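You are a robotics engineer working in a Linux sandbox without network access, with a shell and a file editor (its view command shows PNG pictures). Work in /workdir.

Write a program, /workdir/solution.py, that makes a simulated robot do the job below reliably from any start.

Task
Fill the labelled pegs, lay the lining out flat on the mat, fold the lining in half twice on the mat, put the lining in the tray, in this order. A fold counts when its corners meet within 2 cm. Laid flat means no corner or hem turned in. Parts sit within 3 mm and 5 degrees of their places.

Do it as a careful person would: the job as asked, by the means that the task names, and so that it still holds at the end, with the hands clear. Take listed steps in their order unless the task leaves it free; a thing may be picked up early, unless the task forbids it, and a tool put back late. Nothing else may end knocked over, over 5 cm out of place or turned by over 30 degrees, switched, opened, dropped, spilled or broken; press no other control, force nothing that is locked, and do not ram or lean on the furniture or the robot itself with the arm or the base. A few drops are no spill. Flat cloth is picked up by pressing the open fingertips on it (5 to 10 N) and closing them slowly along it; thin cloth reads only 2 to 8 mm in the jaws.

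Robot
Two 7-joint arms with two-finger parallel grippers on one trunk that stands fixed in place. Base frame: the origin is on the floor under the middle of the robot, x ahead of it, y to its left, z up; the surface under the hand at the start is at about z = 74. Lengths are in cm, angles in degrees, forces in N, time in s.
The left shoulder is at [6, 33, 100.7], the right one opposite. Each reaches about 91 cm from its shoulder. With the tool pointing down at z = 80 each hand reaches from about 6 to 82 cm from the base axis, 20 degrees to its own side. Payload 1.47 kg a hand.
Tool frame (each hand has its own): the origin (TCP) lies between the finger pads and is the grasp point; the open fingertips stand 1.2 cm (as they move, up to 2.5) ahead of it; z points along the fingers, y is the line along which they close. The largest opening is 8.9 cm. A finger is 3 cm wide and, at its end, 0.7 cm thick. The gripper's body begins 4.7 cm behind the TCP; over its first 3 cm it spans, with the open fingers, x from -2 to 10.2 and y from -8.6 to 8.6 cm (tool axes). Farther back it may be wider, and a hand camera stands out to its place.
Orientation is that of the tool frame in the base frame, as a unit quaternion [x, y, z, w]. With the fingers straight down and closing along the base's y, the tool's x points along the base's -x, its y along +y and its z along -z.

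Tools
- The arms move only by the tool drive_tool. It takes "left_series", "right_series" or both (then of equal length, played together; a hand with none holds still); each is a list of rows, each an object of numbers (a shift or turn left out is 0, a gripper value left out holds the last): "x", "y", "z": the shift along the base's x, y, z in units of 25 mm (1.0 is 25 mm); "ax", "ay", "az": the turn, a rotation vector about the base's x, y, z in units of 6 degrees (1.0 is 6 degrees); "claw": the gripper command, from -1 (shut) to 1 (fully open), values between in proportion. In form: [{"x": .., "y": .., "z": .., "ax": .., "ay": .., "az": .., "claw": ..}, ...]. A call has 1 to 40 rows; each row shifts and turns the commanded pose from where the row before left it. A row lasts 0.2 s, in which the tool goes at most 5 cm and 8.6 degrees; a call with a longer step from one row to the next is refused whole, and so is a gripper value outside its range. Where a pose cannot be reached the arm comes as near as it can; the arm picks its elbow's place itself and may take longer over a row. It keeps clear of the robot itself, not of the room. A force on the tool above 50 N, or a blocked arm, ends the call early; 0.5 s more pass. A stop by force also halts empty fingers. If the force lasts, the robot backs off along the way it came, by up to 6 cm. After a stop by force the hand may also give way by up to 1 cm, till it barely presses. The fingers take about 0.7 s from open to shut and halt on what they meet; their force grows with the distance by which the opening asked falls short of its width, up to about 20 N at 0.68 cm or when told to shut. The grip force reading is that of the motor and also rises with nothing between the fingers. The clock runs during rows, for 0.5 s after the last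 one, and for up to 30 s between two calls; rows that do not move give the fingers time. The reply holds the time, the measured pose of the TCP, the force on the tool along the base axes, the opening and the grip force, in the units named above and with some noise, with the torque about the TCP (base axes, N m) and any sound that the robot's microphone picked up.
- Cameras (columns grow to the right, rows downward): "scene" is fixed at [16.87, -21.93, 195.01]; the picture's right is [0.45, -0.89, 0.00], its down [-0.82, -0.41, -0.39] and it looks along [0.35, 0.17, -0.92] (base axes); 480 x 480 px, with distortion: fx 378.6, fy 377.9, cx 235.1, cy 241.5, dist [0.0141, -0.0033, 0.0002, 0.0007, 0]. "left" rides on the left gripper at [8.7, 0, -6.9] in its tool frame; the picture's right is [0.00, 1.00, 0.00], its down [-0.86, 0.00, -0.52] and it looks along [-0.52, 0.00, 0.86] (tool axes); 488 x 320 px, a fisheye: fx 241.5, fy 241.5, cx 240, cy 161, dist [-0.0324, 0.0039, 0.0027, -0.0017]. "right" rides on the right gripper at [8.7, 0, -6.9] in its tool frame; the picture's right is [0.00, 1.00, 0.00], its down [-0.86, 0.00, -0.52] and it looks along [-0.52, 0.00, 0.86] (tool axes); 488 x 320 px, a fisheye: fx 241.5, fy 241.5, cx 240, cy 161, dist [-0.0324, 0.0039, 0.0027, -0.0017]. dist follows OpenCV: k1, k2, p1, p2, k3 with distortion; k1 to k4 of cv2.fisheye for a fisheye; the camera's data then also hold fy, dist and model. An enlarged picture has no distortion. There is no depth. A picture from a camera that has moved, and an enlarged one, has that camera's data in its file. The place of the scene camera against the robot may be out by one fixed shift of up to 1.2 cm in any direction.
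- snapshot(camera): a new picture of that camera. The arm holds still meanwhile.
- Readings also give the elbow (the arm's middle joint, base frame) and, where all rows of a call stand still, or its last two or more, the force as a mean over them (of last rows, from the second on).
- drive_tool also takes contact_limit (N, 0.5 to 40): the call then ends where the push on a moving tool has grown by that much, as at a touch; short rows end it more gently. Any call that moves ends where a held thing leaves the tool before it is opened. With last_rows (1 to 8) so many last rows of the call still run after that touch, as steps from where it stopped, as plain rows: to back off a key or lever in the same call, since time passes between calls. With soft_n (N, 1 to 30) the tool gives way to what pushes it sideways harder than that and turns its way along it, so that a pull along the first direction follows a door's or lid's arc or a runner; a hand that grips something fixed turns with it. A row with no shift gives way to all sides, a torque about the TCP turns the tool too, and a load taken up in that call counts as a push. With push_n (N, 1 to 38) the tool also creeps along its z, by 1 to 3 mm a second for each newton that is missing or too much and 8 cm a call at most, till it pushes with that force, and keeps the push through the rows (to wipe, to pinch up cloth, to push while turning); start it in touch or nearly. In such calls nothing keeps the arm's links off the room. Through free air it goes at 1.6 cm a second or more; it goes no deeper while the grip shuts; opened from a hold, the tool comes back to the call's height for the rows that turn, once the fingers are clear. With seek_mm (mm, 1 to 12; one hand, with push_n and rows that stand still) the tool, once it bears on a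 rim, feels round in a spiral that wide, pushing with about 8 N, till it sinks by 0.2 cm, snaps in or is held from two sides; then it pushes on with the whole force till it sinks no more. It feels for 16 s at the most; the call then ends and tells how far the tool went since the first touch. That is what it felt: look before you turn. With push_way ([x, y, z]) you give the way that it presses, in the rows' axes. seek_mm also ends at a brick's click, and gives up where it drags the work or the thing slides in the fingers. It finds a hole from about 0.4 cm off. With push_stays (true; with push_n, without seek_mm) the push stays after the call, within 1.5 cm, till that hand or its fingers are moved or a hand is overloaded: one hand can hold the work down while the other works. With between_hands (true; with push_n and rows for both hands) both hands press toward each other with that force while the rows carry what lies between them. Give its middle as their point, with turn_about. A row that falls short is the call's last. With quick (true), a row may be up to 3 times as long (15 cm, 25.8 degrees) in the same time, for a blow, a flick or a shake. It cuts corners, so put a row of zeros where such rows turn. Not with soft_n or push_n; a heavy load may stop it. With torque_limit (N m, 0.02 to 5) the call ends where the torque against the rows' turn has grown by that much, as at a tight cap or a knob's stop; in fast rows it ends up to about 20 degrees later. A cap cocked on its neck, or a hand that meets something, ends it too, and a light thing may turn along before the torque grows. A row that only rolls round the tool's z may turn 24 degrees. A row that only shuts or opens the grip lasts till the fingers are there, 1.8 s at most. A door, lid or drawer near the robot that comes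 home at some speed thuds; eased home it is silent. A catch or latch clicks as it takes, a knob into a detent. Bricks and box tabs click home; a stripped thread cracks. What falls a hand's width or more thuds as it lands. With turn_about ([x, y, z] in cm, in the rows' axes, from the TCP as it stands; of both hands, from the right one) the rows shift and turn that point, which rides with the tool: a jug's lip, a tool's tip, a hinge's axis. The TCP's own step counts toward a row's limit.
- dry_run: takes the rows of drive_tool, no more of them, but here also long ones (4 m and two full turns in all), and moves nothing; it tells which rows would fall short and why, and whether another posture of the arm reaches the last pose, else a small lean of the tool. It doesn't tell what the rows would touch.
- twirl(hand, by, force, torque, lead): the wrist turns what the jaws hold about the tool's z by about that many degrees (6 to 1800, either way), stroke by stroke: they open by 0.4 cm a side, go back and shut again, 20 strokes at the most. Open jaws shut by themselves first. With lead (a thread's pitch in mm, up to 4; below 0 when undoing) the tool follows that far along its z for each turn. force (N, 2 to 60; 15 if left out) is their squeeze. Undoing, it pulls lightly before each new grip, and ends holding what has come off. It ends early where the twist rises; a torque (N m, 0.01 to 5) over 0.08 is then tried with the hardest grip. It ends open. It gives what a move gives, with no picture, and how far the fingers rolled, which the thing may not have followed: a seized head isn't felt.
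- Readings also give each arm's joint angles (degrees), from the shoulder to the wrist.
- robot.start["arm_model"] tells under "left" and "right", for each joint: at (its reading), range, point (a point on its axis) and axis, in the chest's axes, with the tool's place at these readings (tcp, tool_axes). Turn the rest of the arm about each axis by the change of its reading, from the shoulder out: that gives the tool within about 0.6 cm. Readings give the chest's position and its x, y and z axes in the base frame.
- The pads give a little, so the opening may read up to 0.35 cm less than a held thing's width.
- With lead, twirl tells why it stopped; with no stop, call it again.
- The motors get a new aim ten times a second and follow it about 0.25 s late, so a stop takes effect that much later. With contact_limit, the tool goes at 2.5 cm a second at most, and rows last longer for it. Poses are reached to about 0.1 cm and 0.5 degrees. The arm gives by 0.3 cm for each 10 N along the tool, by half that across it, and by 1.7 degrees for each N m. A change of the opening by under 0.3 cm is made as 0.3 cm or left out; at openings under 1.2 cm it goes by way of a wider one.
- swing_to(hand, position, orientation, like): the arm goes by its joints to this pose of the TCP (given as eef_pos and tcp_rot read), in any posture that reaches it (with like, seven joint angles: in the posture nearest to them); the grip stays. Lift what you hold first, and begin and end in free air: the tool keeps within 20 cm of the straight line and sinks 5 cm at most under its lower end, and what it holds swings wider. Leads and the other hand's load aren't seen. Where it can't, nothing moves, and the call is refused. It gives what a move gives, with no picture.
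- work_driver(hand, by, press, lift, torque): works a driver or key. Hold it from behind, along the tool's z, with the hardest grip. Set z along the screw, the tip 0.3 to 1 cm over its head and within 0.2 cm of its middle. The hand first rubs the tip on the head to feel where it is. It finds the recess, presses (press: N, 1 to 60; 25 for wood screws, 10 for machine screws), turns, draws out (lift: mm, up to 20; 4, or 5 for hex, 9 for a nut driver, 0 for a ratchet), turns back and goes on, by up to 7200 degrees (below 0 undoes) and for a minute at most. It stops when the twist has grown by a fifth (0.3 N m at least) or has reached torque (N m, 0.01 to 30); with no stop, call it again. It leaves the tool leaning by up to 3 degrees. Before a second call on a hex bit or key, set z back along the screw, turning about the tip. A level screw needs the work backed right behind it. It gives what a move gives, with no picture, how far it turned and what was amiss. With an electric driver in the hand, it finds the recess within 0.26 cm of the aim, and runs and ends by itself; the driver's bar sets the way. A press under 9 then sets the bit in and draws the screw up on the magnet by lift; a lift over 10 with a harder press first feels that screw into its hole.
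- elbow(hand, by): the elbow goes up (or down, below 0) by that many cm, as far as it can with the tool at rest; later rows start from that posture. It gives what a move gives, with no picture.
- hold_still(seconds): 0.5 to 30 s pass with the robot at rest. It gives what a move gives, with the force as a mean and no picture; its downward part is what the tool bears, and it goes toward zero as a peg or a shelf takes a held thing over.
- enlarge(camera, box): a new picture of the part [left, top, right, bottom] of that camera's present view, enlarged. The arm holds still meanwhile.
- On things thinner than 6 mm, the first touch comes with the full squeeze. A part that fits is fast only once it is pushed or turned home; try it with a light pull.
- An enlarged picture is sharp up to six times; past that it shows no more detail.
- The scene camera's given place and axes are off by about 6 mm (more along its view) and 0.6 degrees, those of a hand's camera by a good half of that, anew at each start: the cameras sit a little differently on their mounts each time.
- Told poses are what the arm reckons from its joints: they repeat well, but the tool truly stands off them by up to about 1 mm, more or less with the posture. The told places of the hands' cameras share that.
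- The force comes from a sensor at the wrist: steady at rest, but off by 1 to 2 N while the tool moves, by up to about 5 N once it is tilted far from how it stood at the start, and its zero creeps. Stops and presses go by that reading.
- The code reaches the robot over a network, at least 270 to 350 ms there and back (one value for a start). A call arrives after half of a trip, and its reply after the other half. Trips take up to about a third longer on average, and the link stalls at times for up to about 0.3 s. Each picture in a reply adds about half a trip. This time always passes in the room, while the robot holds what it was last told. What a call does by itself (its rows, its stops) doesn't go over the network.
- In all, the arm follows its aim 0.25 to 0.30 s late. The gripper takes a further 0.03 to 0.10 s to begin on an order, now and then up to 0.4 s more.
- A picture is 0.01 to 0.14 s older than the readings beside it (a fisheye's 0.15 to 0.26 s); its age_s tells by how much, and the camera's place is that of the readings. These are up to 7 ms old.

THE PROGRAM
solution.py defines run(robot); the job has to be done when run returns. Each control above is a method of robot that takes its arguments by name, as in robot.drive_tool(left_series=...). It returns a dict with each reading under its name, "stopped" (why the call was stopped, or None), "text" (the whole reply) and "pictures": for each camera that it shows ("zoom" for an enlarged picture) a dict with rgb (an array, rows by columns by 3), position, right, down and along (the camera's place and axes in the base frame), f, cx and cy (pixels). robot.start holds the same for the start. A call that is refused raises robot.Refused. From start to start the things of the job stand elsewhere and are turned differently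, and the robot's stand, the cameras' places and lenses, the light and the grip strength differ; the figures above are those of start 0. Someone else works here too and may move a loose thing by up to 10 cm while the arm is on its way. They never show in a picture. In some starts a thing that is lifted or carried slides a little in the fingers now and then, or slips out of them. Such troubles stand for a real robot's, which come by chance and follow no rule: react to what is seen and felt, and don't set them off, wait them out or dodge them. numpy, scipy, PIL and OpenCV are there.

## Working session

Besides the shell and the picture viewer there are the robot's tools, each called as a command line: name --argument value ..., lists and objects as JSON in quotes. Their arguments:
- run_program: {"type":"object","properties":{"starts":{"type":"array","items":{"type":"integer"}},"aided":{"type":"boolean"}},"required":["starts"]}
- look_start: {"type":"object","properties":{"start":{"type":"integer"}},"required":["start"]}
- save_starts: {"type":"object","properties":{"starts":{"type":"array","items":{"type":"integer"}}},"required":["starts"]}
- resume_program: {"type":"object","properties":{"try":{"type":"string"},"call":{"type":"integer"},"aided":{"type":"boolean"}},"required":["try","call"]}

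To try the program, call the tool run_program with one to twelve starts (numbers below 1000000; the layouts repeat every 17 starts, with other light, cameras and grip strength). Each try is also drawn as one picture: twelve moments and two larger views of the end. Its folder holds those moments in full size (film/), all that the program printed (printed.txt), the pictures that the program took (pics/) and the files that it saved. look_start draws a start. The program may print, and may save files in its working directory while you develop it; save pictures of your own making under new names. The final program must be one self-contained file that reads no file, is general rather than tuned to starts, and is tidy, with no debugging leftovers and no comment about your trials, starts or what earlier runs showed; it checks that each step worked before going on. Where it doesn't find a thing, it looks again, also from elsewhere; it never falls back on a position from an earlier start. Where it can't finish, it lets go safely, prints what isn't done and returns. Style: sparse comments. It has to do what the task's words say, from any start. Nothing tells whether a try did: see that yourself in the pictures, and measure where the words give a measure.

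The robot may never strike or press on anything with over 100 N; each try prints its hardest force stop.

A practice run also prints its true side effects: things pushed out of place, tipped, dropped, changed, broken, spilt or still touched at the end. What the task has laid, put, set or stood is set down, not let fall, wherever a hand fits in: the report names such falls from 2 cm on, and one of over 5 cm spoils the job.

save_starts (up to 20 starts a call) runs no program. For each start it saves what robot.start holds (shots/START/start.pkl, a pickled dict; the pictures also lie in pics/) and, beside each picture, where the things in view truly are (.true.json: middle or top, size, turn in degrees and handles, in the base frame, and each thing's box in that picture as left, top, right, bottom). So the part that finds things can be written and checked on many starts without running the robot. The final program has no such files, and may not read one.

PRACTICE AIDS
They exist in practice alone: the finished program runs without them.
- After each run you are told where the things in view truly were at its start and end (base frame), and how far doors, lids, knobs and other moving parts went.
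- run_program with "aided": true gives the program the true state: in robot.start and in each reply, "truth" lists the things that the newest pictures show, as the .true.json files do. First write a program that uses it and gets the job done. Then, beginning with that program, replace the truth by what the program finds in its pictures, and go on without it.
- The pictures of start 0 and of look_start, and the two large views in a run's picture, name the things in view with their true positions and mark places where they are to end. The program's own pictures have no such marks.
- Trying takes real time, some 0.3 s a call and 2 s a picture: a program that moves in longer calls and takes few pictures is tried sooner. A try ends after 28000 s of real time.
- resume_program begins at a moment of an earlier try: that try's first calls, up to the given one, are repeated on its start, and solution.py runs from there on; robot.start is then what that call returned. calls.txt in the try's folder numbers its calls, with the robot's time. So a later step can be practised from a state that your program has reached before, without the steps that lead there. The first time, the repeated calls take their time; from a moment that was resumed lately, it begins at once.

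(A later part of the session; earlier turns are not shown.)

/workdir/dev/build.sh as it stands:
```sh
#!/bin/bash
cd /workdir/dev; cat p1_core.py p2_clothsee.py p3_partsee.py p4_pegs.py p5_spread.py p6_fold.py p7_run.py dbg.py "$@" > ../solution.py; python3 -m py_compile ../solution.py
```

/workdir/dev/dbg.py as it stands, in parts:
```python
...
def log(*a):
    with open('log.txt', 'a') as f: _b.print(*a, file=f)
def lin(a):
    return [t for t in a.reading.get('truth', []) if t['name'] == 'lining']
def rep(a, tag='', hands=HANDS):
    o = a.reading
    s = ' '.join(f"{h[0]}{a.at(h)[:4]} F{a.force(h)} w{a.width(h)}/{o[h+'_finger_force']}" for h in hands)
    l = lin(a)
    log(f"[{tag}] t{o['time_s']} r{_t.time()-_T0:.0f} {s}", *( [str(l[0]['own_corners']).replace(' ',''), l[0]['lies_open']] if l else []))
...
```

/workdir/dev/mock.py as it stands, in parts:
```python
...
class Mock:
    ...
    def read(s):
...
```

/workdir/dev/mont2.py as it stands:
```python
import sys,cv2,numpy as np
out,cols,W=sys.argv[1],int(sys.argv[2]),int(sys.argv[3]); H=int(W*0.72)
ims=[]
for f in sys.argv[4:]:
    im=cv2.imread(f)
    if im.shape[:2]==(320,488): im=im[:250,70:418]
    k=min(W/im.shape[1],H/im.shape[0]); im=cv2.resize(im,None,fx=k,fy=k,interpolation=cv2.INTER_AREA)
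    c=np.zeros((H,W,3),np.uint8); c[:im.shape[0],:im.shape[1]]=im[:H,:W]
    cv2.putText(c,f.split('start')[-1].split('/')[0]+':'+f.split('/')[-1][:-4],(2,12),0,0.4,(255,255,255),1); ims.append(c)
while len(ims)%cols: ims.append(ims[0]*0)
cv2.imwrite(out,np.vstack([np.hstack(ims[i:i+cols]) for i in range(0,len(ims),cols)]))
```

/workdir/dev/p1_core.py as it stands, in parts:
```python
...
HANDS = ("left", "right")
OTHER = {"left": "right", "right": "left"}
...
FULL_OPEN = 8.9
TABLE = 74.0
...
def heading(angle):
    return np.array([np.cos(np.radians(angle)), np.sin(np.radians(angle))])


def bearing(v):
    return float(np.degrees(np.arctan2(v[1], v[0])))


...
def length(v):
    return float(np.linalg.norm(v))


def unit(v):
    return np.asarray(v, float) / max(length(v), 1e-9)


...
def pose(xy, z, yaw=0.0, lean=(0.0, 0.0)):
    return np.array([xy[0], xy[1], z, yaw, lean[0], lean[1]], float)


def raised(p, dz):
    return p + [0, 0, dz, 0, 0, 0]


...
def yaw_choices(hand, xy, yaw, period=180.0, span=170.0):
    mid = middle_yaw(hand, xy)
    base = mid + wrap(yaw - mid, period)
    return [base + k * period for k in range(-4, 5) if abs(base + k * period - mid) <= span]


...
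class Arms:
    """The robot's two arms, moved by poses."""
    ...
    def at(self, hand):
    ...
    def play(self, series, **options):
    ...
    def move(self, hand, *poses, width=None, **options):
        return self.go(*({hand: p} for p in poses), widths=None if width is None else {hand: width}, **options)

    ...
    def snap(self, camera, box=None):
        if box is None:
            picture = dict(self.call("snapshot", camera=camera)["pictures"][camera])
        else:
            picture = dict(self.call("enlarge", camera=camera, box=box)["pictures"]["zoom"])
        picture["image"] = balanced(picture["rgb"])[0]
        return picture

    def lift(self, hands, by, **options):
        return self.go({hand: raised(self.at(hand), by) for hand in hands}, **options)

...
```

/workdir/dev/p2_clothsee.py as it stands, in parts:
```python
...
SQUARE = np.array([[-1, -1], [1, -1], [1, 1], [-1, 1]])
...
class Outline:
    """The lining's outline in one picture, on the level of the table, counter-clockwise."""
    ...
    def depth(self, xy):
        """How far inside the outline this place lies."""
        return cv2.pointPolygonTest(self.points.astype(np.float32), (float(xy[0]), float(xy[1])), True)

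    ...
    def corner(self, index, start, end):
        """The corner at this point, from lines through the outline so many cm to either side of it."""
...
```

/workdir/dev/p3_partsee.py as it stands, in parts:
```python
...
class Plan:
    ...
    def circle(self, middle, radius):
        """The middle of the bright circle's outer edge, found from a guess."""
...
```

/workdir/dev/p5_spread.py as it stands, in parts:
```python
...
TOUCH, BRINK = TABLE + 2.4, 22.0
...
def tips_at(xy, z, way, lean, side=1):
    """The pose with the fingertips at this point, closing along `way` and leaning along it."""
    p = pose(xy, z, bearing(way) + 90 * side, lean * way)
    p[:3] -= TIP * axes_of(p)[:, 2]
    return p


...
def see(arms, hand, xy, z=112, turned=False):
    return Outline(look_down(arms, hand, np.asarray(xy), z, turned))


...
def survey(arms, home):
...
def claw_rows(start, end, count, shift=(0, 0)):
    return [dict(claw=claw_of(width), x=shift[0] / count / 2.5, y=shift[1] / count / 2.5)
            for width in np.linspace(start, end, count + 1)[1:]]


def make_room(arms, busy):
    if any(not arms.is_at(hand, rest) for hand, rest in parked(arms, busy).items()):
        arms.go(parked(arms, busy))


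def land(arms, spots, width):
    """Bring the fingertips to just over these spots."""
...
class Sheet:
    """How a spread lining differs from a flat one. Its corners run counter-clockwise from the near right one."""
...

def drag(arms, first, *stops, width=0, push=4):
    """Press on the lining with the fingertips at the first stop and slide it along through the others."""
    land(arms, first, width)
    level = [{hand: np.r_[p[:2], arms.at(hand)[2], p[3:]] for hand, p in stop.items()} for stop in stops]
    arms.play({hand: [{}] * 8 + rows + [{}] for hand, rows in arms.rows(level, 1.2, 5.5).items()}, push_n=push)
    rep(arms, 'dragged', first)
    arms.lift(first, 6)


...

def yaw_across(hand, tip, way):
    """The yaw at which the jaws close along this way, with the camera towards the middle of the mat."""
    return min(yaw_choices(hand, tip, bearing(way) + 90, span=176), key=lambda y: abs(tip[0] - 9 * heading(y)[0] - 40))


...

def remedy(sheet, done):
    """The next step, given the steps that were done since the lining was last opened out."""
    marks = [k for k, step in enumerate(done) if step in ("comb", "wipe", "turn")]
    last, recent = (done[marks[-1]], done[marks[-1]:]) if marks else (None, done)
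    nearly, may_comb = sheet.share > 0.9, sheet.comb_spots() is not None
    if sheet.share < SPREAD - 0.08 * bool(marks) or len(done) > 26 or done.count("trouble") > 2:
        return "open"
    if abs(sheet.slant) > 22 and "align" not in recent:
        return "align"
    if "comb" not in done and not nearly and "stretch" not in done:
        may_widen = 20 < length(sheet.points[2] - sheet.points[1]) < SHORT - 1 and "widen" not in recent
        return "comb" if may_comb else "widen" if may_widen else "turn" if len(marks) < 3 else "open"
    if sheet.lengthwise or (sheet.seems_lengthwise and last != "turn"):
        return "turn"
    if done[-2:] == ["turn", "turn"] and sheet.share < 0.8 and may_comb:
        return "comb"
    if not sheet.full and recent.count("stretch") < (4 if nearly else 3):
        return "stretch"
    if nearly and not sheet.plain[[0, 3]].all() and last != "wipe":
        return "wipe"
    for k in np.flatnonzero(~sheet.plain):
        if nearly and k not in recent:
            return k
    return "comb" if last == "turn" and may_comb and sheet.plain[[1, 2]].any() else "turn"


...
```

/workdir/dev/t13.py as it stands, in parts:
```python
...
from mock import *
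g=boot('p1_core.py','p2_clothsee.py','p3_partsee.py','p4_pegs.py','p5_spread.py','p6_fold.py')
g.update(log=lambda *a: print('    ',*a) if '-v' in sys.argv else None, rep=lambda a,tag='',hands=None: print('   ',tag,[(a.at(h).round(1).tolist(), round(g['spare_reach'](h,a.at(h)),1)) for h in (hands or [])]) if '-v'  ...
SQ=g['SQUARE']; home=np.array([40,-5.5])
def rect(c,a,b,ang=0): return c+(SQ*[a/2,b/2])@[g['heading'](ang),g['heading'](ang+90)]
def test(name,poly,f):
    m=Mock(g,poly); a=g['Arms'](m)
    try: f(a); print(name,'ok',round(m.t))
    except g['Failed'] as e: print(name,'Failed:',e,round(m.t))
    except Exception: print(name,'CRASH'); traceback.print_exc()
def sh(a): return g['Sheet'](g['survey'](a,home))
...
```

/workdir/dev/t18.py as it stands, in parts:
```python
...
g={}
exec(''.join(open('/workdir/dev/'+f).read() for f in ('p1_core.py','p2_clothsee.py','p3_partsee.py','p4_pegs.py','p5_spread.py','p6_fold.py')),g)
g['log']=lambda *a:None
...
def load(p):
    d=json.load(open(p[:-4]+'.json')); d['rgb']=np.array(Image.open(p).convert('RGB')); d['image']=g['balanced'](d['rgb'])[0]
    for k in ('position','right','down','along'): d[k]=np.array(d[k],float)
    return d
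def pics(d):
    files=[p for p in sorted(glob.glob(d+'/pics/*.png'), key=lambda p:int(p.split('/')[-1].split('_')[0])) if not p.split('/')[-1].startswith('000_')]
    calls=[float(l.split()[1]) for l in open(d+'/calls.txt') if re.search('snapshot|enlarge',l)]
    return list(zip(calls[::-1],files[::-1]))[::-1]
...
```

View /workdir/tmp/m.png

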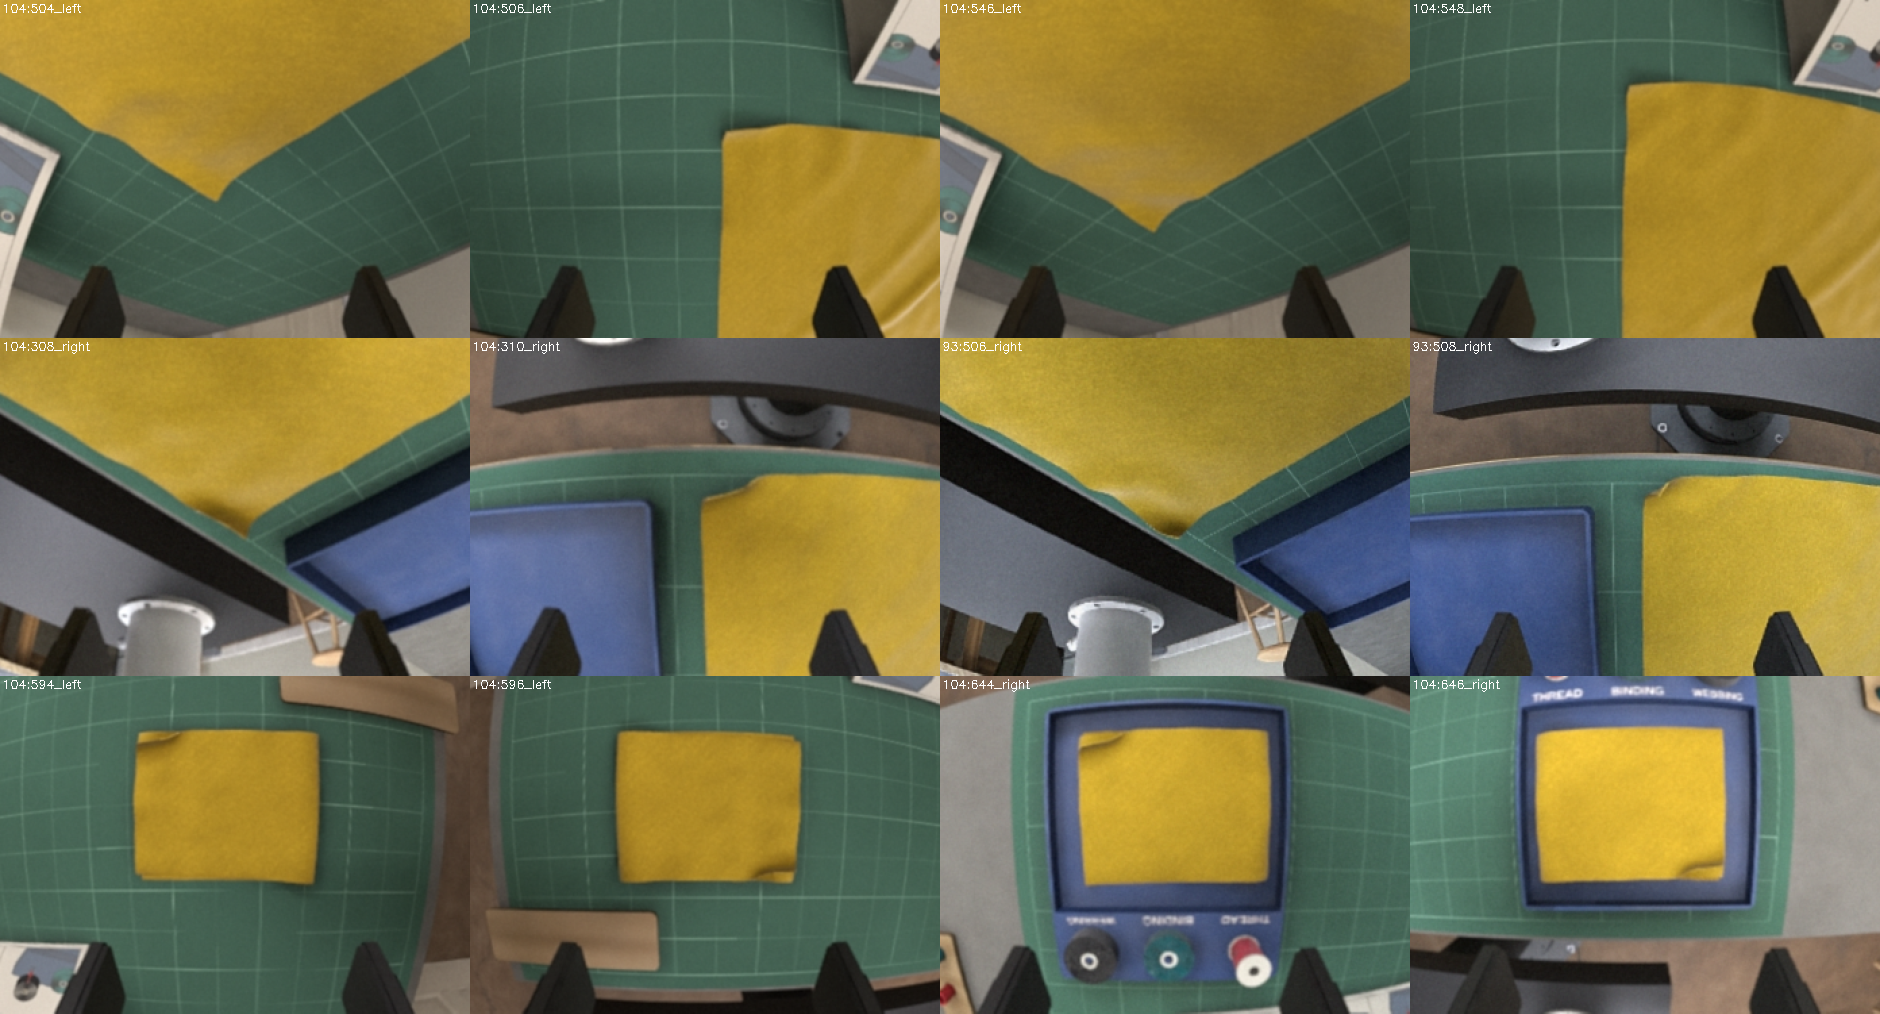

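```bash
cd /workdir; cat > dev/t21.py <<'EOF'
import sys,os,pickle; sys.path.insert(0,'/workdir/dev')
from t18 import *
def collect(run):
    R=[]
    for d in sorted(glob.glob('runs/%s_start*'%run),key=lambda s:int(s.split('start')[1])):
        T=open(d+'/log.txt').read(); P=pics(d)
        for m in re.finditer(r'\[CLOSE\] t(\S+) \S+ +(\[\[.*\]\]) \S+\n  close (\d) (\S+) \[ *(\S+) +(\S+) *\] (None|\(.*\)) height (\S+)',T):
            t=float(m[1]); K=np.array(json.loads(m[2])); xy=np.array([float(m[5]),float(m[6])])
            j=np.linalg.norm(K[:,:2]-xy,axis=1).argmin()
            F=[p for tt,p in P if tt<t+1][-2:]
            O=[g['Outline'](load(p)) for p in F]
            way=g['unit'](O[0].picture['along'][:2])
            R.append(dict(s=d[-3:],t=t,k=int(m[3]),z=K[j,2]-74.1,tip=xy,way=way,pts=[o.points for o in O],pos=O[0].picture['position'],F=F))
    return R
if __name__=='__main__':
    pickle.dump(collect(sys.argv[1]),open('tmp/close.pkl','wb'))
EOF
python3 dev/t21.py 077; cat > dev/t22.py <<'EOF'
import sys,os,pickle; sys.path.insert(0,'/workdir/dev')
from t18 import *
import matplotlib; matplotlib.use('Agg'); import matplotlib.pyplot as plt
R=pickle.load(open('tmp/close.pkl','rb'))
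S=[r for r in R if r['z']>0.8][::2][:10]+[r for r in R if 0.3<r['z']<=0.8][::4][:5]+[r for r in R if abs(r['z'])<0.3][::6][:5]
fig,ax=plt.subplots(4,5,figsize=(15,11))
for a,r in zip(ax.flat,S):
    for p,c in zip(r['pts'],'rb'):
        q=p-r['tip']; q=q[np.linalg.norm(q,axis=1)<12]; a.plot(*q.T,c+'.',ms=2)
    a.set_title(f"{r['s']} t{r['t']:.0f} k{r['k']} z{r['z']:.1f}"); a.set_aspect('equal'); a.grid()
plt.tight_layout(); plt.savefig('tmp/m.png',dpi=90)
EOF
python3 dev/t22.py
```

```text
Traceback (most recent call last):
  File "/workdir/dev/t22.py", line 3, in <module>
    import matplotlib; matplotlib.use('Agg'); import matplotlib.pyplot as plt
    ^^^^^^^^^^^^^^^^^
ModuleNotFoundError: No module named 'matplotlib'
```

View /workdir/tmp/m.png

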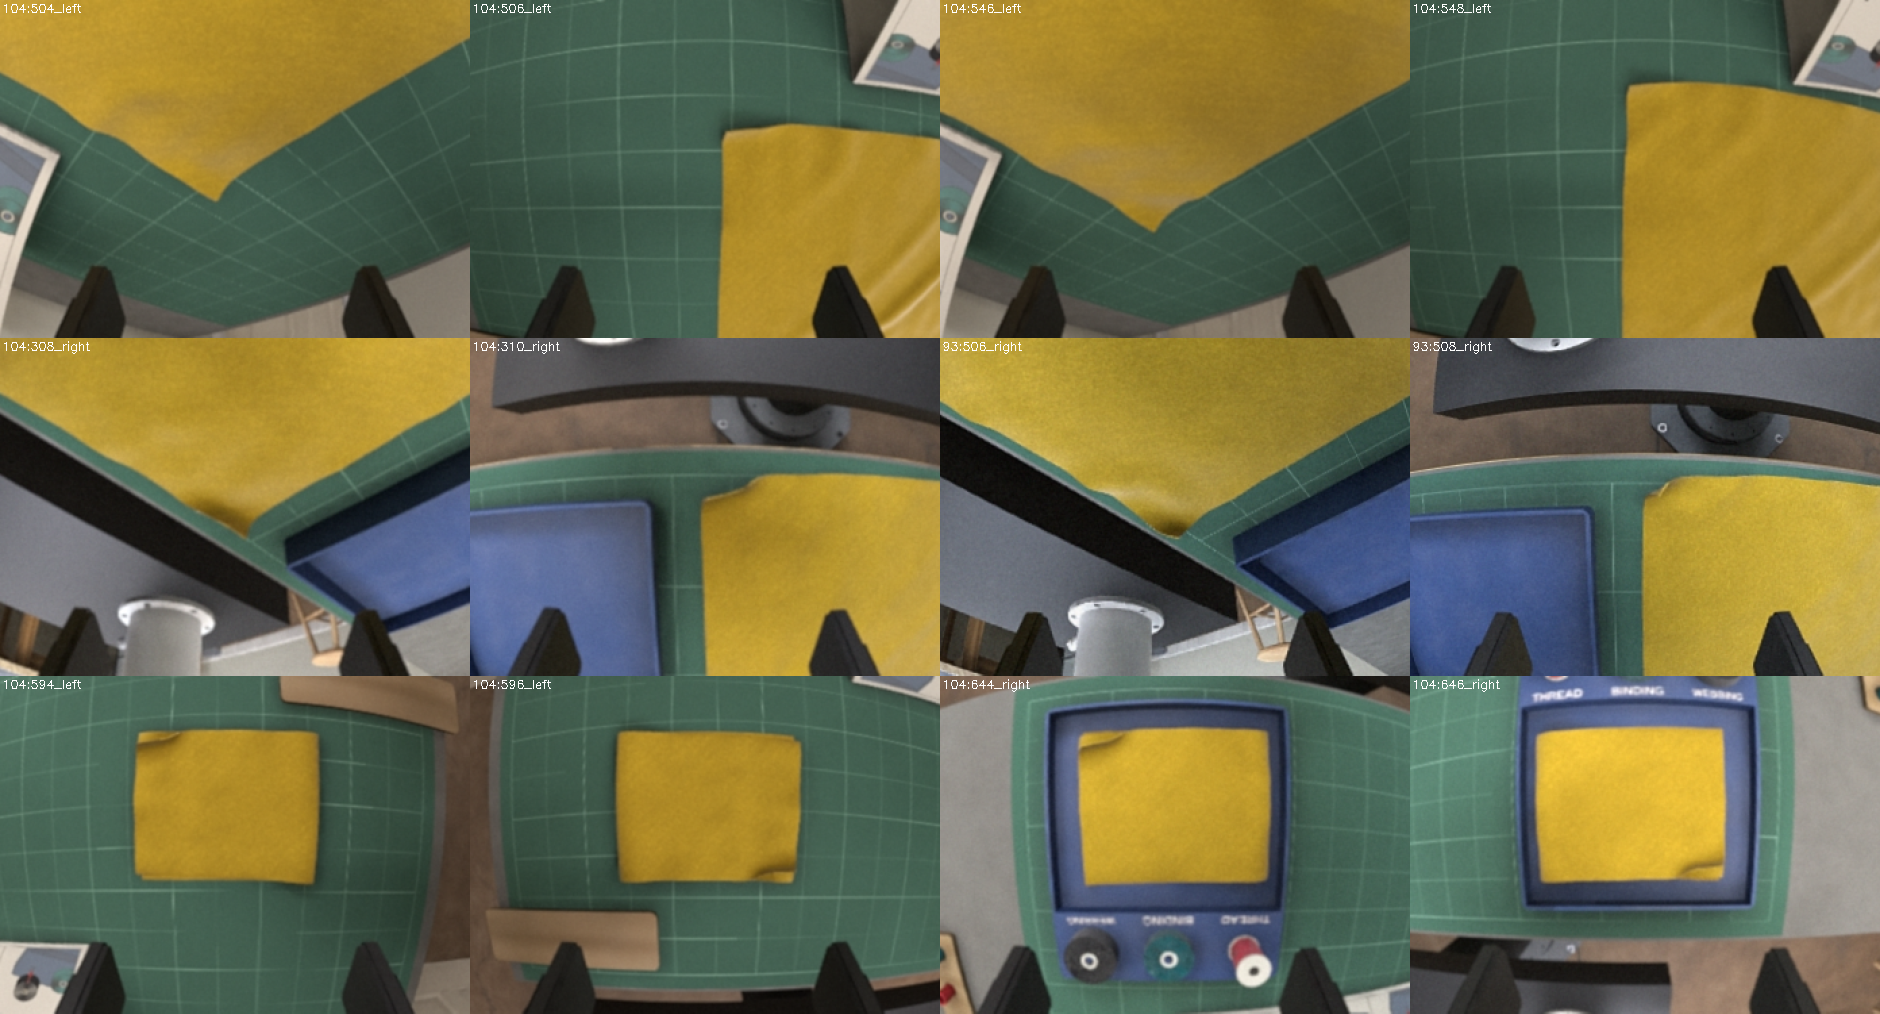

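```bash
cd /workdir; cat > dev/t22.py <<'EOF'
import sys,os,pickle,cv2; import numpy as np
R=pickle.load(open('tmp/close.pkl','rb'))
S=[r for r in R if r['z']>0.8][::2][:10]+[r for r in R if 0.3<r['z']<=0.8][::4][:5]+[r for r in R if abs(r['z'])<0.3][::6][:5]
W=280; im=np.full((4*W,5*W,3),255,np.uint8)
for i,r in enumerate(S):
    t=im[i//5*W:(i//5+1)*W,i%5*W:(i%5+1)*W]; s=np.sign(r['way'])
    for v in range(-4,12): 
        cv2.line(t,(60+v*20,0),(60+v*20,W),(235,235,235)); cv2.line(t,(0,60+v*20),(W,60+v*20),(235,235,235))
    for p,c in zip(r['pts'],((0,0,255),(255,0,0))):
        q=(p-r['tip'])*-s
        for x,y in q[np.linalg.norm(q,axis=1)<11]: cv2.circle(t,(int(60+y*20),int(60+x*20)),1,c,-1)
    cv2.putText(t,f"{r['s']} t{r['t']:.0f} k{r['k']} z{r['z']:.1f}",(90,250),0,0.5,(0,0,0))
cv2.imwrite('tmp/m2.png',im)
EOF
python3 dev/t22.py
```

```text
(no output)
```

View /workdir/tmp/m2.png

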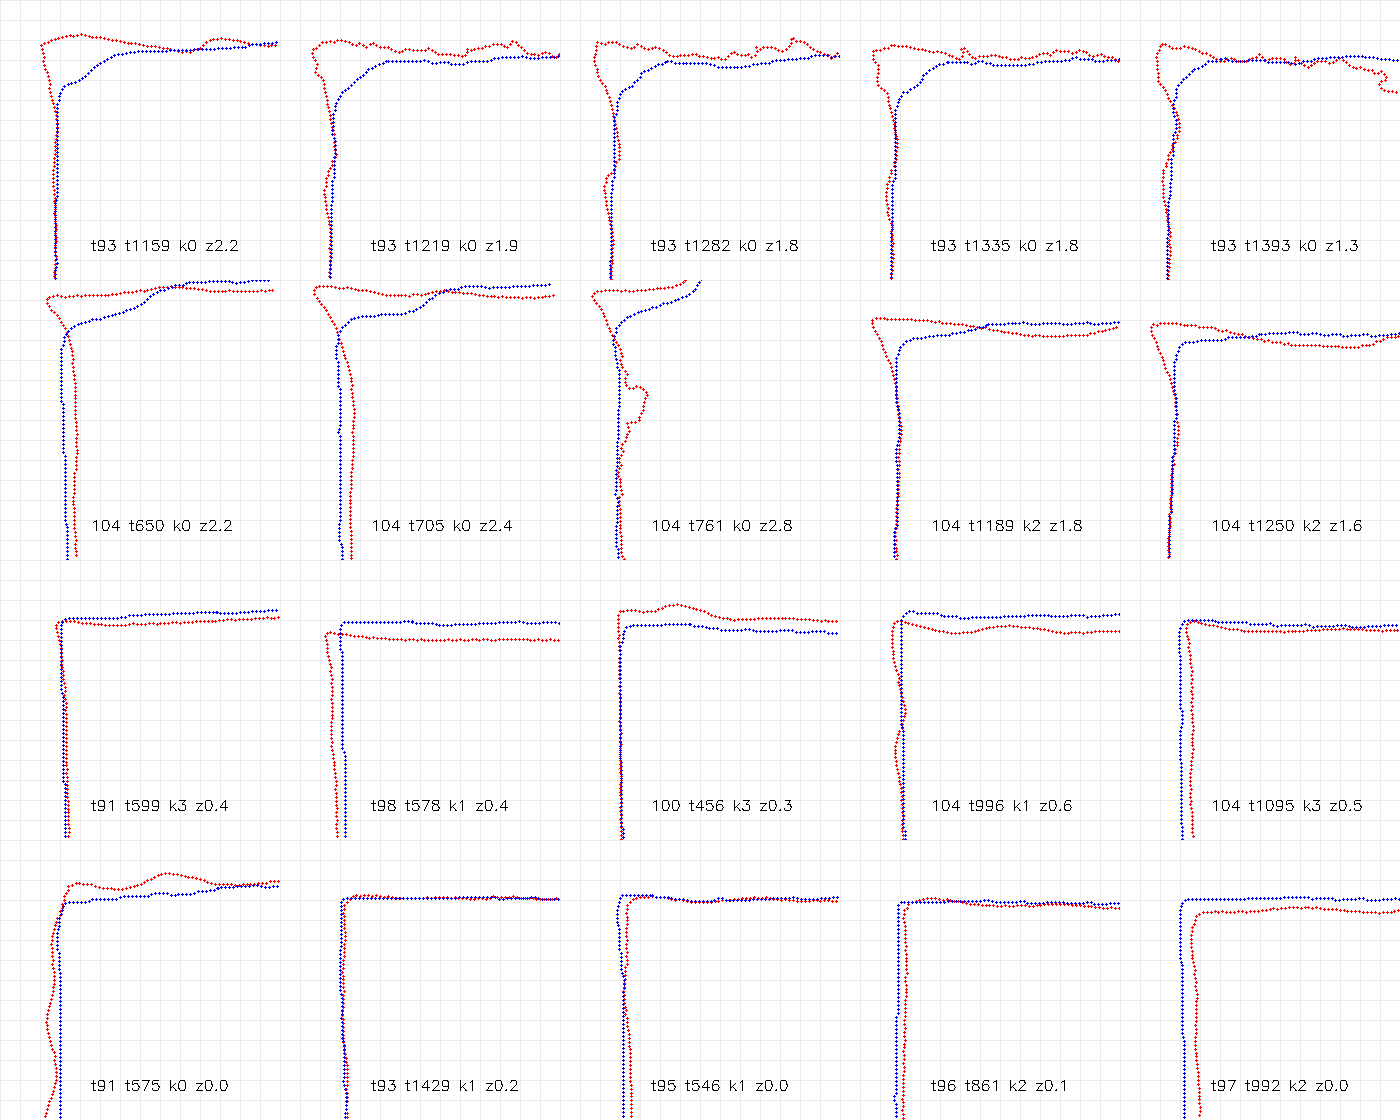

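```bash
cd /workdir; cat > dev/t23.py <<'EOF'
import sys,os,pickle; sys.path.insert(0,'/workdir/dev')
from t18 import *
R=pickle.load(open('tmp/close.pkl','rb'))
O=g['Outline']
def mk(p):
    o=O.__new__(O); o.points=p; return o
def prof(o,tip,axes):
    q=(o.points-tip)@axes.T; q=q[np.linalg.norm(q,axis=1)<13]
    return np.array([[q[abs(q[:,a]-s)<0.4][:,1-a].min() for s in np.arange(1,10.1,.5)] for a in (0,1)])
rows=[]
for r in R:
    A,B=map(mk,r['pts']); tip,way=r['tip'],r['way']
    slope=np.linalg.norm(r['pos'][:2]-tip)/(r['pos'][2]-74)
    H=[]
    for w in ((3.5,8),(5,10),(6,11)):
        v=[]
        for o in (A,B):
            i=((o.points-tip)@way-100*(np.linalg.norm(o.points-tip,axis=1)>6)).argmax()
            v.append((o.points[i]-o.corner(i,*w)['meet'])@way)
        H.append((v[0]-v[1])/slope)
    axes=np.array([g['heading'](g['bearing'](-way)+s*45) for s in (-1,1)])
    if abs(axes[0][0])>0.7: axes=axes[::-1]
    d=prof(B,tip,axes)-prof(A,tip,axes); off=np.median(d[:,10:],axis=1); d-=off[:,None]
    tips=[((o.points-tip)@way-100*(np.linalg.norm(o.points-tip,axis=1)>6)).max() for o in (A,B)]
    H.append((tips[0]-tips[1]-off.sum()*.707)/slope)
    rows.append((r['z'],*H))
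    if r['z']>0.8: print(r['s'],int(r['t']),r['k'],round(r['z'],1),np.array(H),d[:,[0,2,4,6,8]].round(1).tolist())
rows=np.array(rows)
for lo,hi in ((-.2,.25),(.25,.8),(.8,1.6),(1.6,3)):
    s=rows[(rows[:,0]>lo)&(rows[:,0]<=hi)]; print(lo,hi,len(s),'min',s[:,1:].min(0),'p90',np.percentile(s[:,1:],90,axis=0),'max',s[:,1:].max(0))
EOF
python3 dev/t23.py; grep -E "^ *[0-9]+ +(61[7-9]|6[2-4][0-9]|650|115[0-9])\." runs/077_start104/calls.txt | tr '\n' ';'; sed -n '/STEP 0/,/close 0/p' runs/077_start104/log.txt | cut -c1-240 | head -8
```

```text
t93 1159 0 2.2 [1.1 1.6 1.8 1.6] [[1.7, 0.8, 0.3, 0.1, -0.1], [0.9, 0.3, 0.0, 0.1, 0.2]]
t93 1187 0 2.0 [1.3 1.8 3.4 1.4] [[0.8, 0.3, -0.2, -0.4, -0.7], [1.0, 0.3, 0.1, -0.2, 0.3]]
t93 1218 0 1.9 [1.4 1.4 1.3 1.3] [[0.8, 0.2, -0.1, -0.1, -0.0], [1.5, 0.3, -0.1, -0.3, -0.1]]
t93 1254 0 1.8 [1.2 1.7 1.9 1.6] [[1.3, 0.5, 0.2, -0.0, -0.1], [1.4, 0.3, -0.0, -0.2, -0.2]]
t93 1281 0 1.8 [1.7 1.8 1.5 1.3] [[0.5, -0.0, -0.4, -0.3, -0.3], [1.4, 0.3, -0.1, -0.3, -0.2]]
t93 1303 0 1.8 [1.8 1.7 1.4 1.6] [[0.8, 0.1, -0.2, -0.0, -0.0], [1.4, 0.3, -0.1, -0.2, 0.0]]
t93 1335 0 1.8 [1.7 1.5 1.4 1.6] [[0.9, 0.2, 0.3, -0.1, 0.1], [1.7, 0.4, 0.0, -0.1, -0.1]]
t93 1363 0 1.5 [1.6 1.2 0.9 1.4] [[0.7, 0.2, -0.0, 0.2, 0.3], [0.8, 0.3, -0.1, -0.1, 0.2]]
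t93 1393 0 1.3 [1.6 1.  0.9 1.4] [[1.0, 0.2, 0.2, 0.4, 0.4], [0.9, 0.3, -0.2, -0.0, 0.2]]
t93 1453 2 0.9 [ 0.4 -0.1  0.3  0.6] [[0.1, -0.2, -0.3, 0.2, 0.2], [0.3, 0.1, 0.1, 0.1, 0.2]]
104 649 0 2.2 [1.1 1.8 2.  2.1] [[1.8, 1.6, 1.3, 1.0, 0.6], [-0.1, -0.2, -0.3, -0.2, -0.2]]
104 677 0 2.5 [0.9 1.9 2.2 2.4] [[1.8, 1.5, 1.3, 0.9, 0.5], [0.0, -0.1, -0.2, -0.1, -0.1]]
104 705 0 2.4 [0.9 1.9 2.1 2.4] [[1.9, 1.6, 1.4, 0.9, 0.5], [0.1, -0.1, -0.0, -0.1, -0.2]]
104 733 0 2.7 [2.2 1.3 0.8 1.1] [[0.8, 0.2, -0.1, 1.0, 0.6], [0.2, 0.2, -0.1, 0.0, 0.1]]
104 761 0 2.8 [1.  2.2 3.1 1.5] [[1.1, 0.9, 0.9, 0.8, 0.4], [-0.1, -0.1, -1.1, -0.3, -0.1]]
104 1158 2 1.5 [0.8 0.9 1.1 1.3] [[1.1, 1.0, 0.9, 0.6, 0.4], [0.4, 0.1, -0.0, -0.1, -0.1]]
104 1189 2 1.8 [0.8 1.4 1.6 1.7] [[1.5, 1.3, 0.9, 0.5, 0.3], [0.6, 0.2, 0.1, 0.0, -0.1]]
104 1219 2 2.0 [1.  1.5 1.4 1.7] [[1.5, 1.2, 0.9, 0.5, 0.2], [0.7, 0.2, 0.0, -0.1, -0.1]]
104 1249 2 1.6 [0.9 1.4 1.4 1.4] [[1.3, 1.1, 0.7, 0.3, 0.1], [0.7, 0.3, 0.0, -0.1, -0.2]]
104 1279 2 1.5 [0.9 1.3 1.2 1.3] [[1.3, 1.0, 0.7, 0.4, 0.1], [0.6, 0.2, 0.0, -0.2, -0.1]]
-0.2 0.25 35 min [-0.8 -1.3 -1.2 -0.4] p90 [0.2 0.1 0.  0. ] max [1.6 0.7 0.2 0.6]
0.25 0.8 19 min [ 0.  -0.2 -0.5  0.2] p90 [0.8 0.6 0.6 0.5] max [1.8 1.7 1.2 1.5]
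0.8 1.6 5 min [ 0.4 -0.1  0.3  0.6] p90 [1.6 1.2 1.2 1.4] max [1.6 1.3 1.2 1.4]
1.6 3 15 min [0.8 1.3 0.8 1.1] p90 [1.8 1.9 2.7 2.3] max [2.2 2.2 3.4 2.4]
251 618.8 s drive_tool;252 619.1 s snapshot;253 619.8 s enlarge;254 627.4 s drive_tool;255 629.0 s drive_tool;256 631.6 s drive_tool;257 635.8 s drive_tool;258 637.1 s drive_tool;259 641.3 s drive_tool;260 644.6 s drive_tool;261 644.9 s snapshot;262 649.5 s drive_tool;263 649.8 s snapshot;443 1150.2 s drive_tool;444 1150.5 s snapshot;445 1153.4 s drive_tool;446 1153.8 s snapshot;447 1158.4 s drive_tool;448 1158.8 s snapshot;STEP 0 [[-9.3, -14.6, 14.8, 124.2, 5.0, 85.9, -166.6], [26.1, 17.2, 4.8, 68.5, 7.1, 107.8, -147.8]]
[brushed] t635.8 r960 l[ 46.7  -2.   76.6 136.5] F[-0.5 -0.2  4.1] w0.0/22.6 r[  23.1  -26.5   76.7 -223.7] F[ 0.3 -0.1 -0.1] w0.0/23.3 [[57.3,-24.4,74.6],[56.1,14.1,74.1],[23.8,13.6,74.6],[26.5,-25.1,76.3]] 1.0
  aslant 0.72 -0.56 1.31
[CLOSE] t649.5 r970  [[57.3,-24.4,74.6],[56.1,14.1,74.1],[23.8,13.6,74.6],[26.5,-25.1,76.3]] 1.0
  close 0 0.25/112/0.10 [ 26.9 -25.9] (2.4, 1.2) height 0.98
```

```bash
cd /workdir/dev; cp p5_spread.py old10_p5.py; python3 - <<'EOF'
s = open('p5_spread.py').read()
a, b = s.index('def yaw_across'), s.index('def remedy')
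s = s[:a] + '''def yaw_across(hand, xy, way, middle):
    """The yaw at which the jaws close along this way, with the camera towards the lining's middle."""
    return min(yaw_choices(hand, xy, bearing(way) + 90, span=176), key=lambda y: length(xy - 9 * heading(y) - middle))


def pin(arms, sheet, k, spot, width):
    """Bring this corner's hand to just over the spot, and hold the lining down with the other hand."""
    hand = HANDS[k < 2]
    anchor = sheet.tips[k] - 33 * unit(SQUARE[k] @ sheet.outline.axes)
    yaw = min(yaw_choices(OTHER[hand], anchor, bearing(sheet.tips[k] - anchor) + 90), key=abs)
    land(arms, {hand: spot, OTHER[hand]: pose(anchor, TOUCH, yaw)}, width)
    arms.play({OTHER[hand]: [{}] * 8}, push_n=4, push_stays=True)


def brush(arms, sheet, k):
    """Brush outwards just over this corner, which opens a flap."""
    hand, tip, way = HANDS[k < 2], sheet.tips[k], unit(SQUARE[k] @ sheet.outline.axes)
    yaw = min(yaw_choices(hand, tip, bearing(way) + 90, span=176), key=lambda y: abs(tip[0] - 9 * heading(y)[0] - 40))

    def stop(back):
        p = tips_at(tip - back * way, TABLE, way, 10)
        return np.r_[p[:3], yaw, p[4:]]

    pin(arms, sheet, k, stop(2 * abs(sheet.outline.depth(tip)) + 3.5), 0)
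    arms.move(hand, raised(stop(0.5), 0.45), raised(stop(-1.5), 0.35), step=0.6)
    rep(arms, 'brushed')
    lift_off(arms, HANDS)


def uncurl(arms, sheet, k, spot, inward, squeeze, width=2.5):
    """Stroke a raised corner flat, and bend it the other way with a small pleat that is opened again."""
    hand = HANDS[k < 2]
    yaw, shift = yaw_across(hand, spot, inward, sheet.outline.middle), inward * squeeze / 2
    pin(arms, sheet, k, pose(spot + 4 * inward, TOUCH, yaw), width)
    arms.move(hand, pose(spot, TOUCH + 0.4, yaw), step=0.6)
    rep(arms, 'stroked', [hand])
    arms.play({hand: [{}] * 7 + claw_rows(width, width - squeeze, 2, shift) + [{}] * 4}, push_n=6)
    rep(arms, 'pleat', [hand])
    arms.play({hand: claw_rows(width - squeeze, width + 0.4, 3, -shift) + [{}] * 2}, push_n=6)
    lift_off(arms, HANDS)
    rep(arms, 'uncurled', [hand])


def hem_lines(outline, tip, sides):
    """How far inside each of the two sides from this tip the outline runs, 1 to 10 cm along them."""
    near = (outline.points[np.linalg.norm(outline.points - tip, axis=1) < 13] - tip) @ sides.T
    return np.array([[near[abs(near[:, a] - run) < 0.4, 1 - a].min(initial=4) for run in range(1, 11)] for a in (0, 1)])


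def inspect_corner(arms, hand, tip, sides):
    """Where the two hems meet, and their heights 1 to 10 cm from there: seen aslant, what is raised juts out."""
    way = -unit(sides.sum(0))
    make_room(arms, [hand])
    arms.move(hand, pose(tip - 11 * way, 88, yaw_choices(hand, tip, bearing(way), 360, 180)[0], 25 * way), width=FULL_OPEN)
    aslant = hem_lines(Outline(arms.snap(hand)), tip, sides)
    above = hem_lines(see(arms, hand, tip, 93, way[0] > 0), tip, sides)
    heights = above - aslant - np.median((above - aslant)[:, 5:], axis=1, keepdims=True)
    return tip + np.median(above[::-1, 4:8], axis=1) @ sides, heights


def settle_corner(arms, sheet, k):
    pass


''' + s[b:]
old = '''def drag(arms, first'''
s = s.replace(old, '''def lift_off(arms, hands):
    """Raise the fingers from the lining, parted, since it can catch between shut ones."""
    arms.lift(hands, 6, step=1.5, widths={hand: max(1.5, arms.width(hand)) for hand in hands})


''' + old)
s = s.replace('''    rep(arms, 'dragged', first)
    arms.lift(first, 6)''', '''    rep(arms, 'dragged', first)
    lift_off(arms, first)''')
open('p5_spread.py', 'w').write(s)
EOF
cat > e48.py <<'EOF'
def trial(robot, k, plan, home=np.array([40, -5.5])):
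    arms = Arms(robot)
    sheet = Sheet(survey(arms, home))
    hand, sides = HANDS[k < 2], -SQUARE[k][:, None] * sheet.outline.axes
    def true():
        K = np.array(lin(arms)[0]['own_corners']); j = np.linalg.norm(K[:, :2] - sheet.tips[k], axis=1).argmin()
        return K[j] - [0, 0, 74.1]
    for item in plan + [None]:
        meet, H = inspect_corner(arms, hand, sheet.tips[k], sides)
        print(round(arms.reading['time_s']), true(), 'meet', meet, H[0, :5], H[1, :5], '->', item)
        if item is None: break
        a, along, inset, squeeze, width = item
        inward = sides[1 - a] if a < 2 else unit(sides.sum(0))
        uncurl(arms, sheet, k, meet + inset * inward + (along * sides[a] if a < 2 else 0), inward, squeeze, width)
def run(robot):
    trial(robot, 0, [(1, 1.8, 3.2, 1.0, 2.6), (1, 1.8, 1.7, 1.0, 2.5), (1, 1.8, 3.2, 1.4, 2.6), (1, 1.8, 1.7, 1.3, 2.5)])
EOF
./build.sh e48.py; cd ..; cat > dev/t19.py <<'EOF'
exec(open('/workdir/dev/t13.py').read().split("test('widen'")[0])
def f(a):
    s=sh(a)
    for k in range(4):
        sides=-SQ[k][:,None]*s.outline.axes
        m,H=g['inspect_corner'](a,g['HANDS'][k<2],s.tips[k],sides); print(m,H[:,:5].round(1).tolist())
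        for b in (0,1):
            g['uncurl'](a,s,k,m+1.8*sides[b]+1.7*sides[1-b],sides[1-b],1.0); print('  ',a.at('left')[:4].round(),a.at('right')[:4].round())
        g['brush'](a,s,k)
test('settle',rect(home,32.4,39.6),f)
EOF
python3 dev/t19.py | grep -v J7
```

```text
[ 23.72 -25.32] [[-0.0, 0.0, 0.0, -0.0, -0.0], [0.0, 0.0, 0.0, -0.0, -0.0]]
   [ 47.  -2.  83. 135.] [  26.  -24.   83. -180.]
   [ 47.  -2.  83. 135.] [ 25. -24.  83. -90.]
[ 56.24 -25.31] [[0.0, 0.0, 0.0, 0.0, 0.0], [0.0, -0.0, -0.0, -0.0, 0.0]]
   [33. -2. 83. 45.] [ 54. -24.  83.   0.]
   [33. -2. 83. 45.] [ 55. -24.  83. -90.]
[56.24 14.31] [[-0.0, -0.0, 0.0, 0.0, 0.0], [0.0, 0.0, 0.0, -0.0, 0.1]]
   [54. 13. 83.  0.] [ 33.  -9.  83. -45.]
   [55. 13. 83. 90.] [ 33.  -9.  83. -45.]
[23.73 14.32] [[0.0, 0.0, 0.0, 0.0, 0.0], [0.1, 0.0, 0.0, 0.0, -0.0]]
   [ 26.  13.  83. 180.] [  47.   -9.   83. -135.]
   [25. 13. 83. 90.] [  47.   -9.   83. -135.]
settle ok 250
```

resume_program --try "077_start104" --call 263 --aided true

```text
start 104: the program ran to its end; ended at 788 s after 55 calls; force stops 0; side effects: none; picture: runs/078_start104/film.png
truly, at the start (base frame, cm): spool of red thread middle [24.6, 10.0, 75.6], turned 156.0 degrees; roll of teal binding middle [26.1, 38.2, 75.6], turned -152.0 degrees; roll of black webbing middle [26.6, 25.4, 76.0], turned -176.0 degrees; lining middle [59.5, 25.7, 76.0], its own corners [[56.2, 33.2, 74.1], [50.1, 19.8, 75.5], [70.0, 24.1, 74.1], [59.2, 37.8, 74.1]], 28% lying open; mat top [54.5, -8.0, 74.0], turned -90.0 degrees; tray top [37.7, -42.0, 74.5], turned -90.0 degrees; leaflet middle [71.2, -19.8, 87.3], turned -86.0 degrees; trimmings board middle [30.1, 26.4, 74.4], turned -91.0 degrees; tray middle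 [41.5, -42.0, 76.5], turned -90.0 degrees
truly, at the end (base frame, cm): spool of red thread middle [52.9, -33.8, 79.3], turned -3.0 degrees; roll of teal binding middle [52.8, -41.9, 77.8], turned -154.0 degrees; roll of black webbing middle [52.9, -50.2, 78.0], turned -175.0 degrees; lining middle [40.3, -5.8, 74.2], its own corners [[56.8, -25.0, 74.7], [56.1, 13.8, 74.1], [24.0, 13.5, 74.6], [25.4, -25.3, 75.8]], 98% lying open; mat top [54.5, -8.0, 74.0], turned -90.0 degrees; tray top [37.7, -42.0, 74.5], turned -90.0 degrees; tray middle [41.5, -42.0, 76.5], turned -90.0 degrees; trimmings board middle [29.4, 36.0, 74.4], turned -90.0 degrees; leaflet middle [71.2, -19.8, 87.3], turned -86.0 degrees
663 [ 26.5 -25.1   2.2] meet [ 24.2 -25.8] [ 0.7  0.1 -0.1 -0.1 -0.2] [1.8 1.6 1.4 1.  0.6] -> (1, 1.8, 3.2, 1.0, 2.6)
694 [ 25.7 -25.4   1.6] meet [ 24.3 -25.9] [ 0.5  0.  -0.  -0.  -0. ] [1.1 1.  0.9 0.7 0.5] -> (1, 1.8, 1.7, 1.0, 2.5)
725 [ 25.7 -25.3   1.5] meet [ 24.4 -25.7] [ 0.3 -0.  -0.1 -0.1 -0.1] [1.1 1.  0.9 0.7 0.6] -> (1, 1.8, 3.2, 1.4, 2.6)
755 [ 25.9 -25.2   1.8] meet [ 24.5 -25.7] [ 0.2 -0.1 -0.1 -0.1 -0.2] [1.2 1.1 0.9 0.8 0.5] -> (1, 1.8, 1.7, 1.3, 2.5)
787 [ 25.4 -25.3   1.7] meet [ 24.3 -26. ] [ 0.2 -0.  -0.1 -0.1 -0.1] [1.2 1.1 0.9 0.6 0.3] -> None
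```

```bash
cd /workdir; grep -E "stroked|pleat|uncurled|!!" runs/078_start104/log.txt | cut -c1-220; python3 dev/mont2.py tmp/m.png 4 470 $(ls runs/078_start104/pics/*.png | grep -v "/000_" | sort -t/ -k4 -n | tail -10 | sed -n '1,4p;7,10p')
```

```text
[stroked] t675.5 r759 r[ 27.4 -23.9  76.8 -88.5] F[0.2 0.1 0.4] w2.55/0.1 [[57.3,-24.4,74.6],[56.1,14.1,74.1],[23.8,13.6,74.6],[24.7,-25.5,74.1]] 1.0
[pleat] t679.0 r764 r[ 27.9 -23.9  76.7 -88.5] F[-1.3 -0.2  6.8] w1.57/1.4 [[57.3,-24.4,74.6],[56.1,14.1,74.1],[23.8,13.6,74.6],[25.9,-25.5,74.0]] 1.0
[uncurled] t682.7 r769 r[ 27.3 -23.9  82.5 -88.7] F[ 0.2 -0.2 -0.1] w3.04/0.0 [[57.3,-24.4,74.6],[56.1,14.1,74.1],[23.8,13.6,74.6],[25.7,-25.4,75.7]] 1.0
[stroked] t706.2 r787 r[ 26.  -24.1  76.8 -88.4] F[ 0.2 -0.6  0.4] w2.49/0.0 [[57.3,-24.4,74.6],[56.1,13.8,74.1],[24.0,13.5,74.6],[24.9,-25.4,74.3]] 0.98
[pleat] t709.7 r791 r[ 26.6 -24.   76.6 -88.4] F[-0.3 -0.4  5.4] w1.51/0.0 [[57.3,-24.4,74.6],[56.1,13.8,74.1],[24.0,13.5,74.6],[26.1,-25.3,75.7]] 0.97
[uncurled] t713.3 r795 r[ 25.9 -24.1  82.3 -88.4] F[ 0.  -0.1  0.2] w2.84/0.0 [[57.3,-24.4,74.6],[56.1,13.8,74.1],[24.0,13.5,74.6],[25.7,-25.3,75.6]] 0.98
[stroked] t736.9 r813 r[ 27.5 -23.8  76.8 -88.9] F[0.2 0.  0.6] w2.64/0.0 [[57.3,-24.4,74.6],[56.1,13.8,74.1],[24.0,13.5,74.6],[24.7,-25.4,74.3]] 0.98
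[pleat] t740.4 r817 r[ 28.3 -23.7  76.7 -88.9] F[-1.4 -0.3  6.3] w1.04/0.5 [[57.1,-24.7,74.6],[56.1,13.8,74.1],[24.0,13.5,74.6],[25.9,-25.1,75.2]] 0.97
[uncurled] t744.0 r822 r[ 27.5 -23.8  82.4 -88.9] F[ 0.1 -0.2  0. ] w2.96/0.1 [[57.1,-24.7,74.6],[56.1,13.8,74.1],[24.0,13.5,74.6],[25.9,-25.2,75.9]] 0.97
[stroked] t767.5 r840 r[ 26.2 -23.8  76.8 -88.4] F[0.2 0.2 0.3] w2.49/0.0 [[56.9,-24.9,74.6],[56.1,13.8,74.1],[24.0,13.5,74.6],[24.3,-25.4,74.1]] 0.98
[pleat] t771.0 r844 r[ 26.9 -23.8  76.7 -88.5] F[-1.1 -0.7  6.2] w1.04/0.9 [[56.8,-25.0,74.7],[56.1,13.8,74.1],[24.0,13.5,74.6],[25.1,-25.3,74.0]] 0.98
[uncurled] t774.6 r849 r[ 26.1 -23.9  82.5 -88.5] F[-0.1 -0.2  0.5] w2.93/0.1 [[56.8,-25.0,74.7],[56.1,13.8,74.1],[24.0,13.5,74.6],[25.5,-25.3,75.8]] 0.98
```

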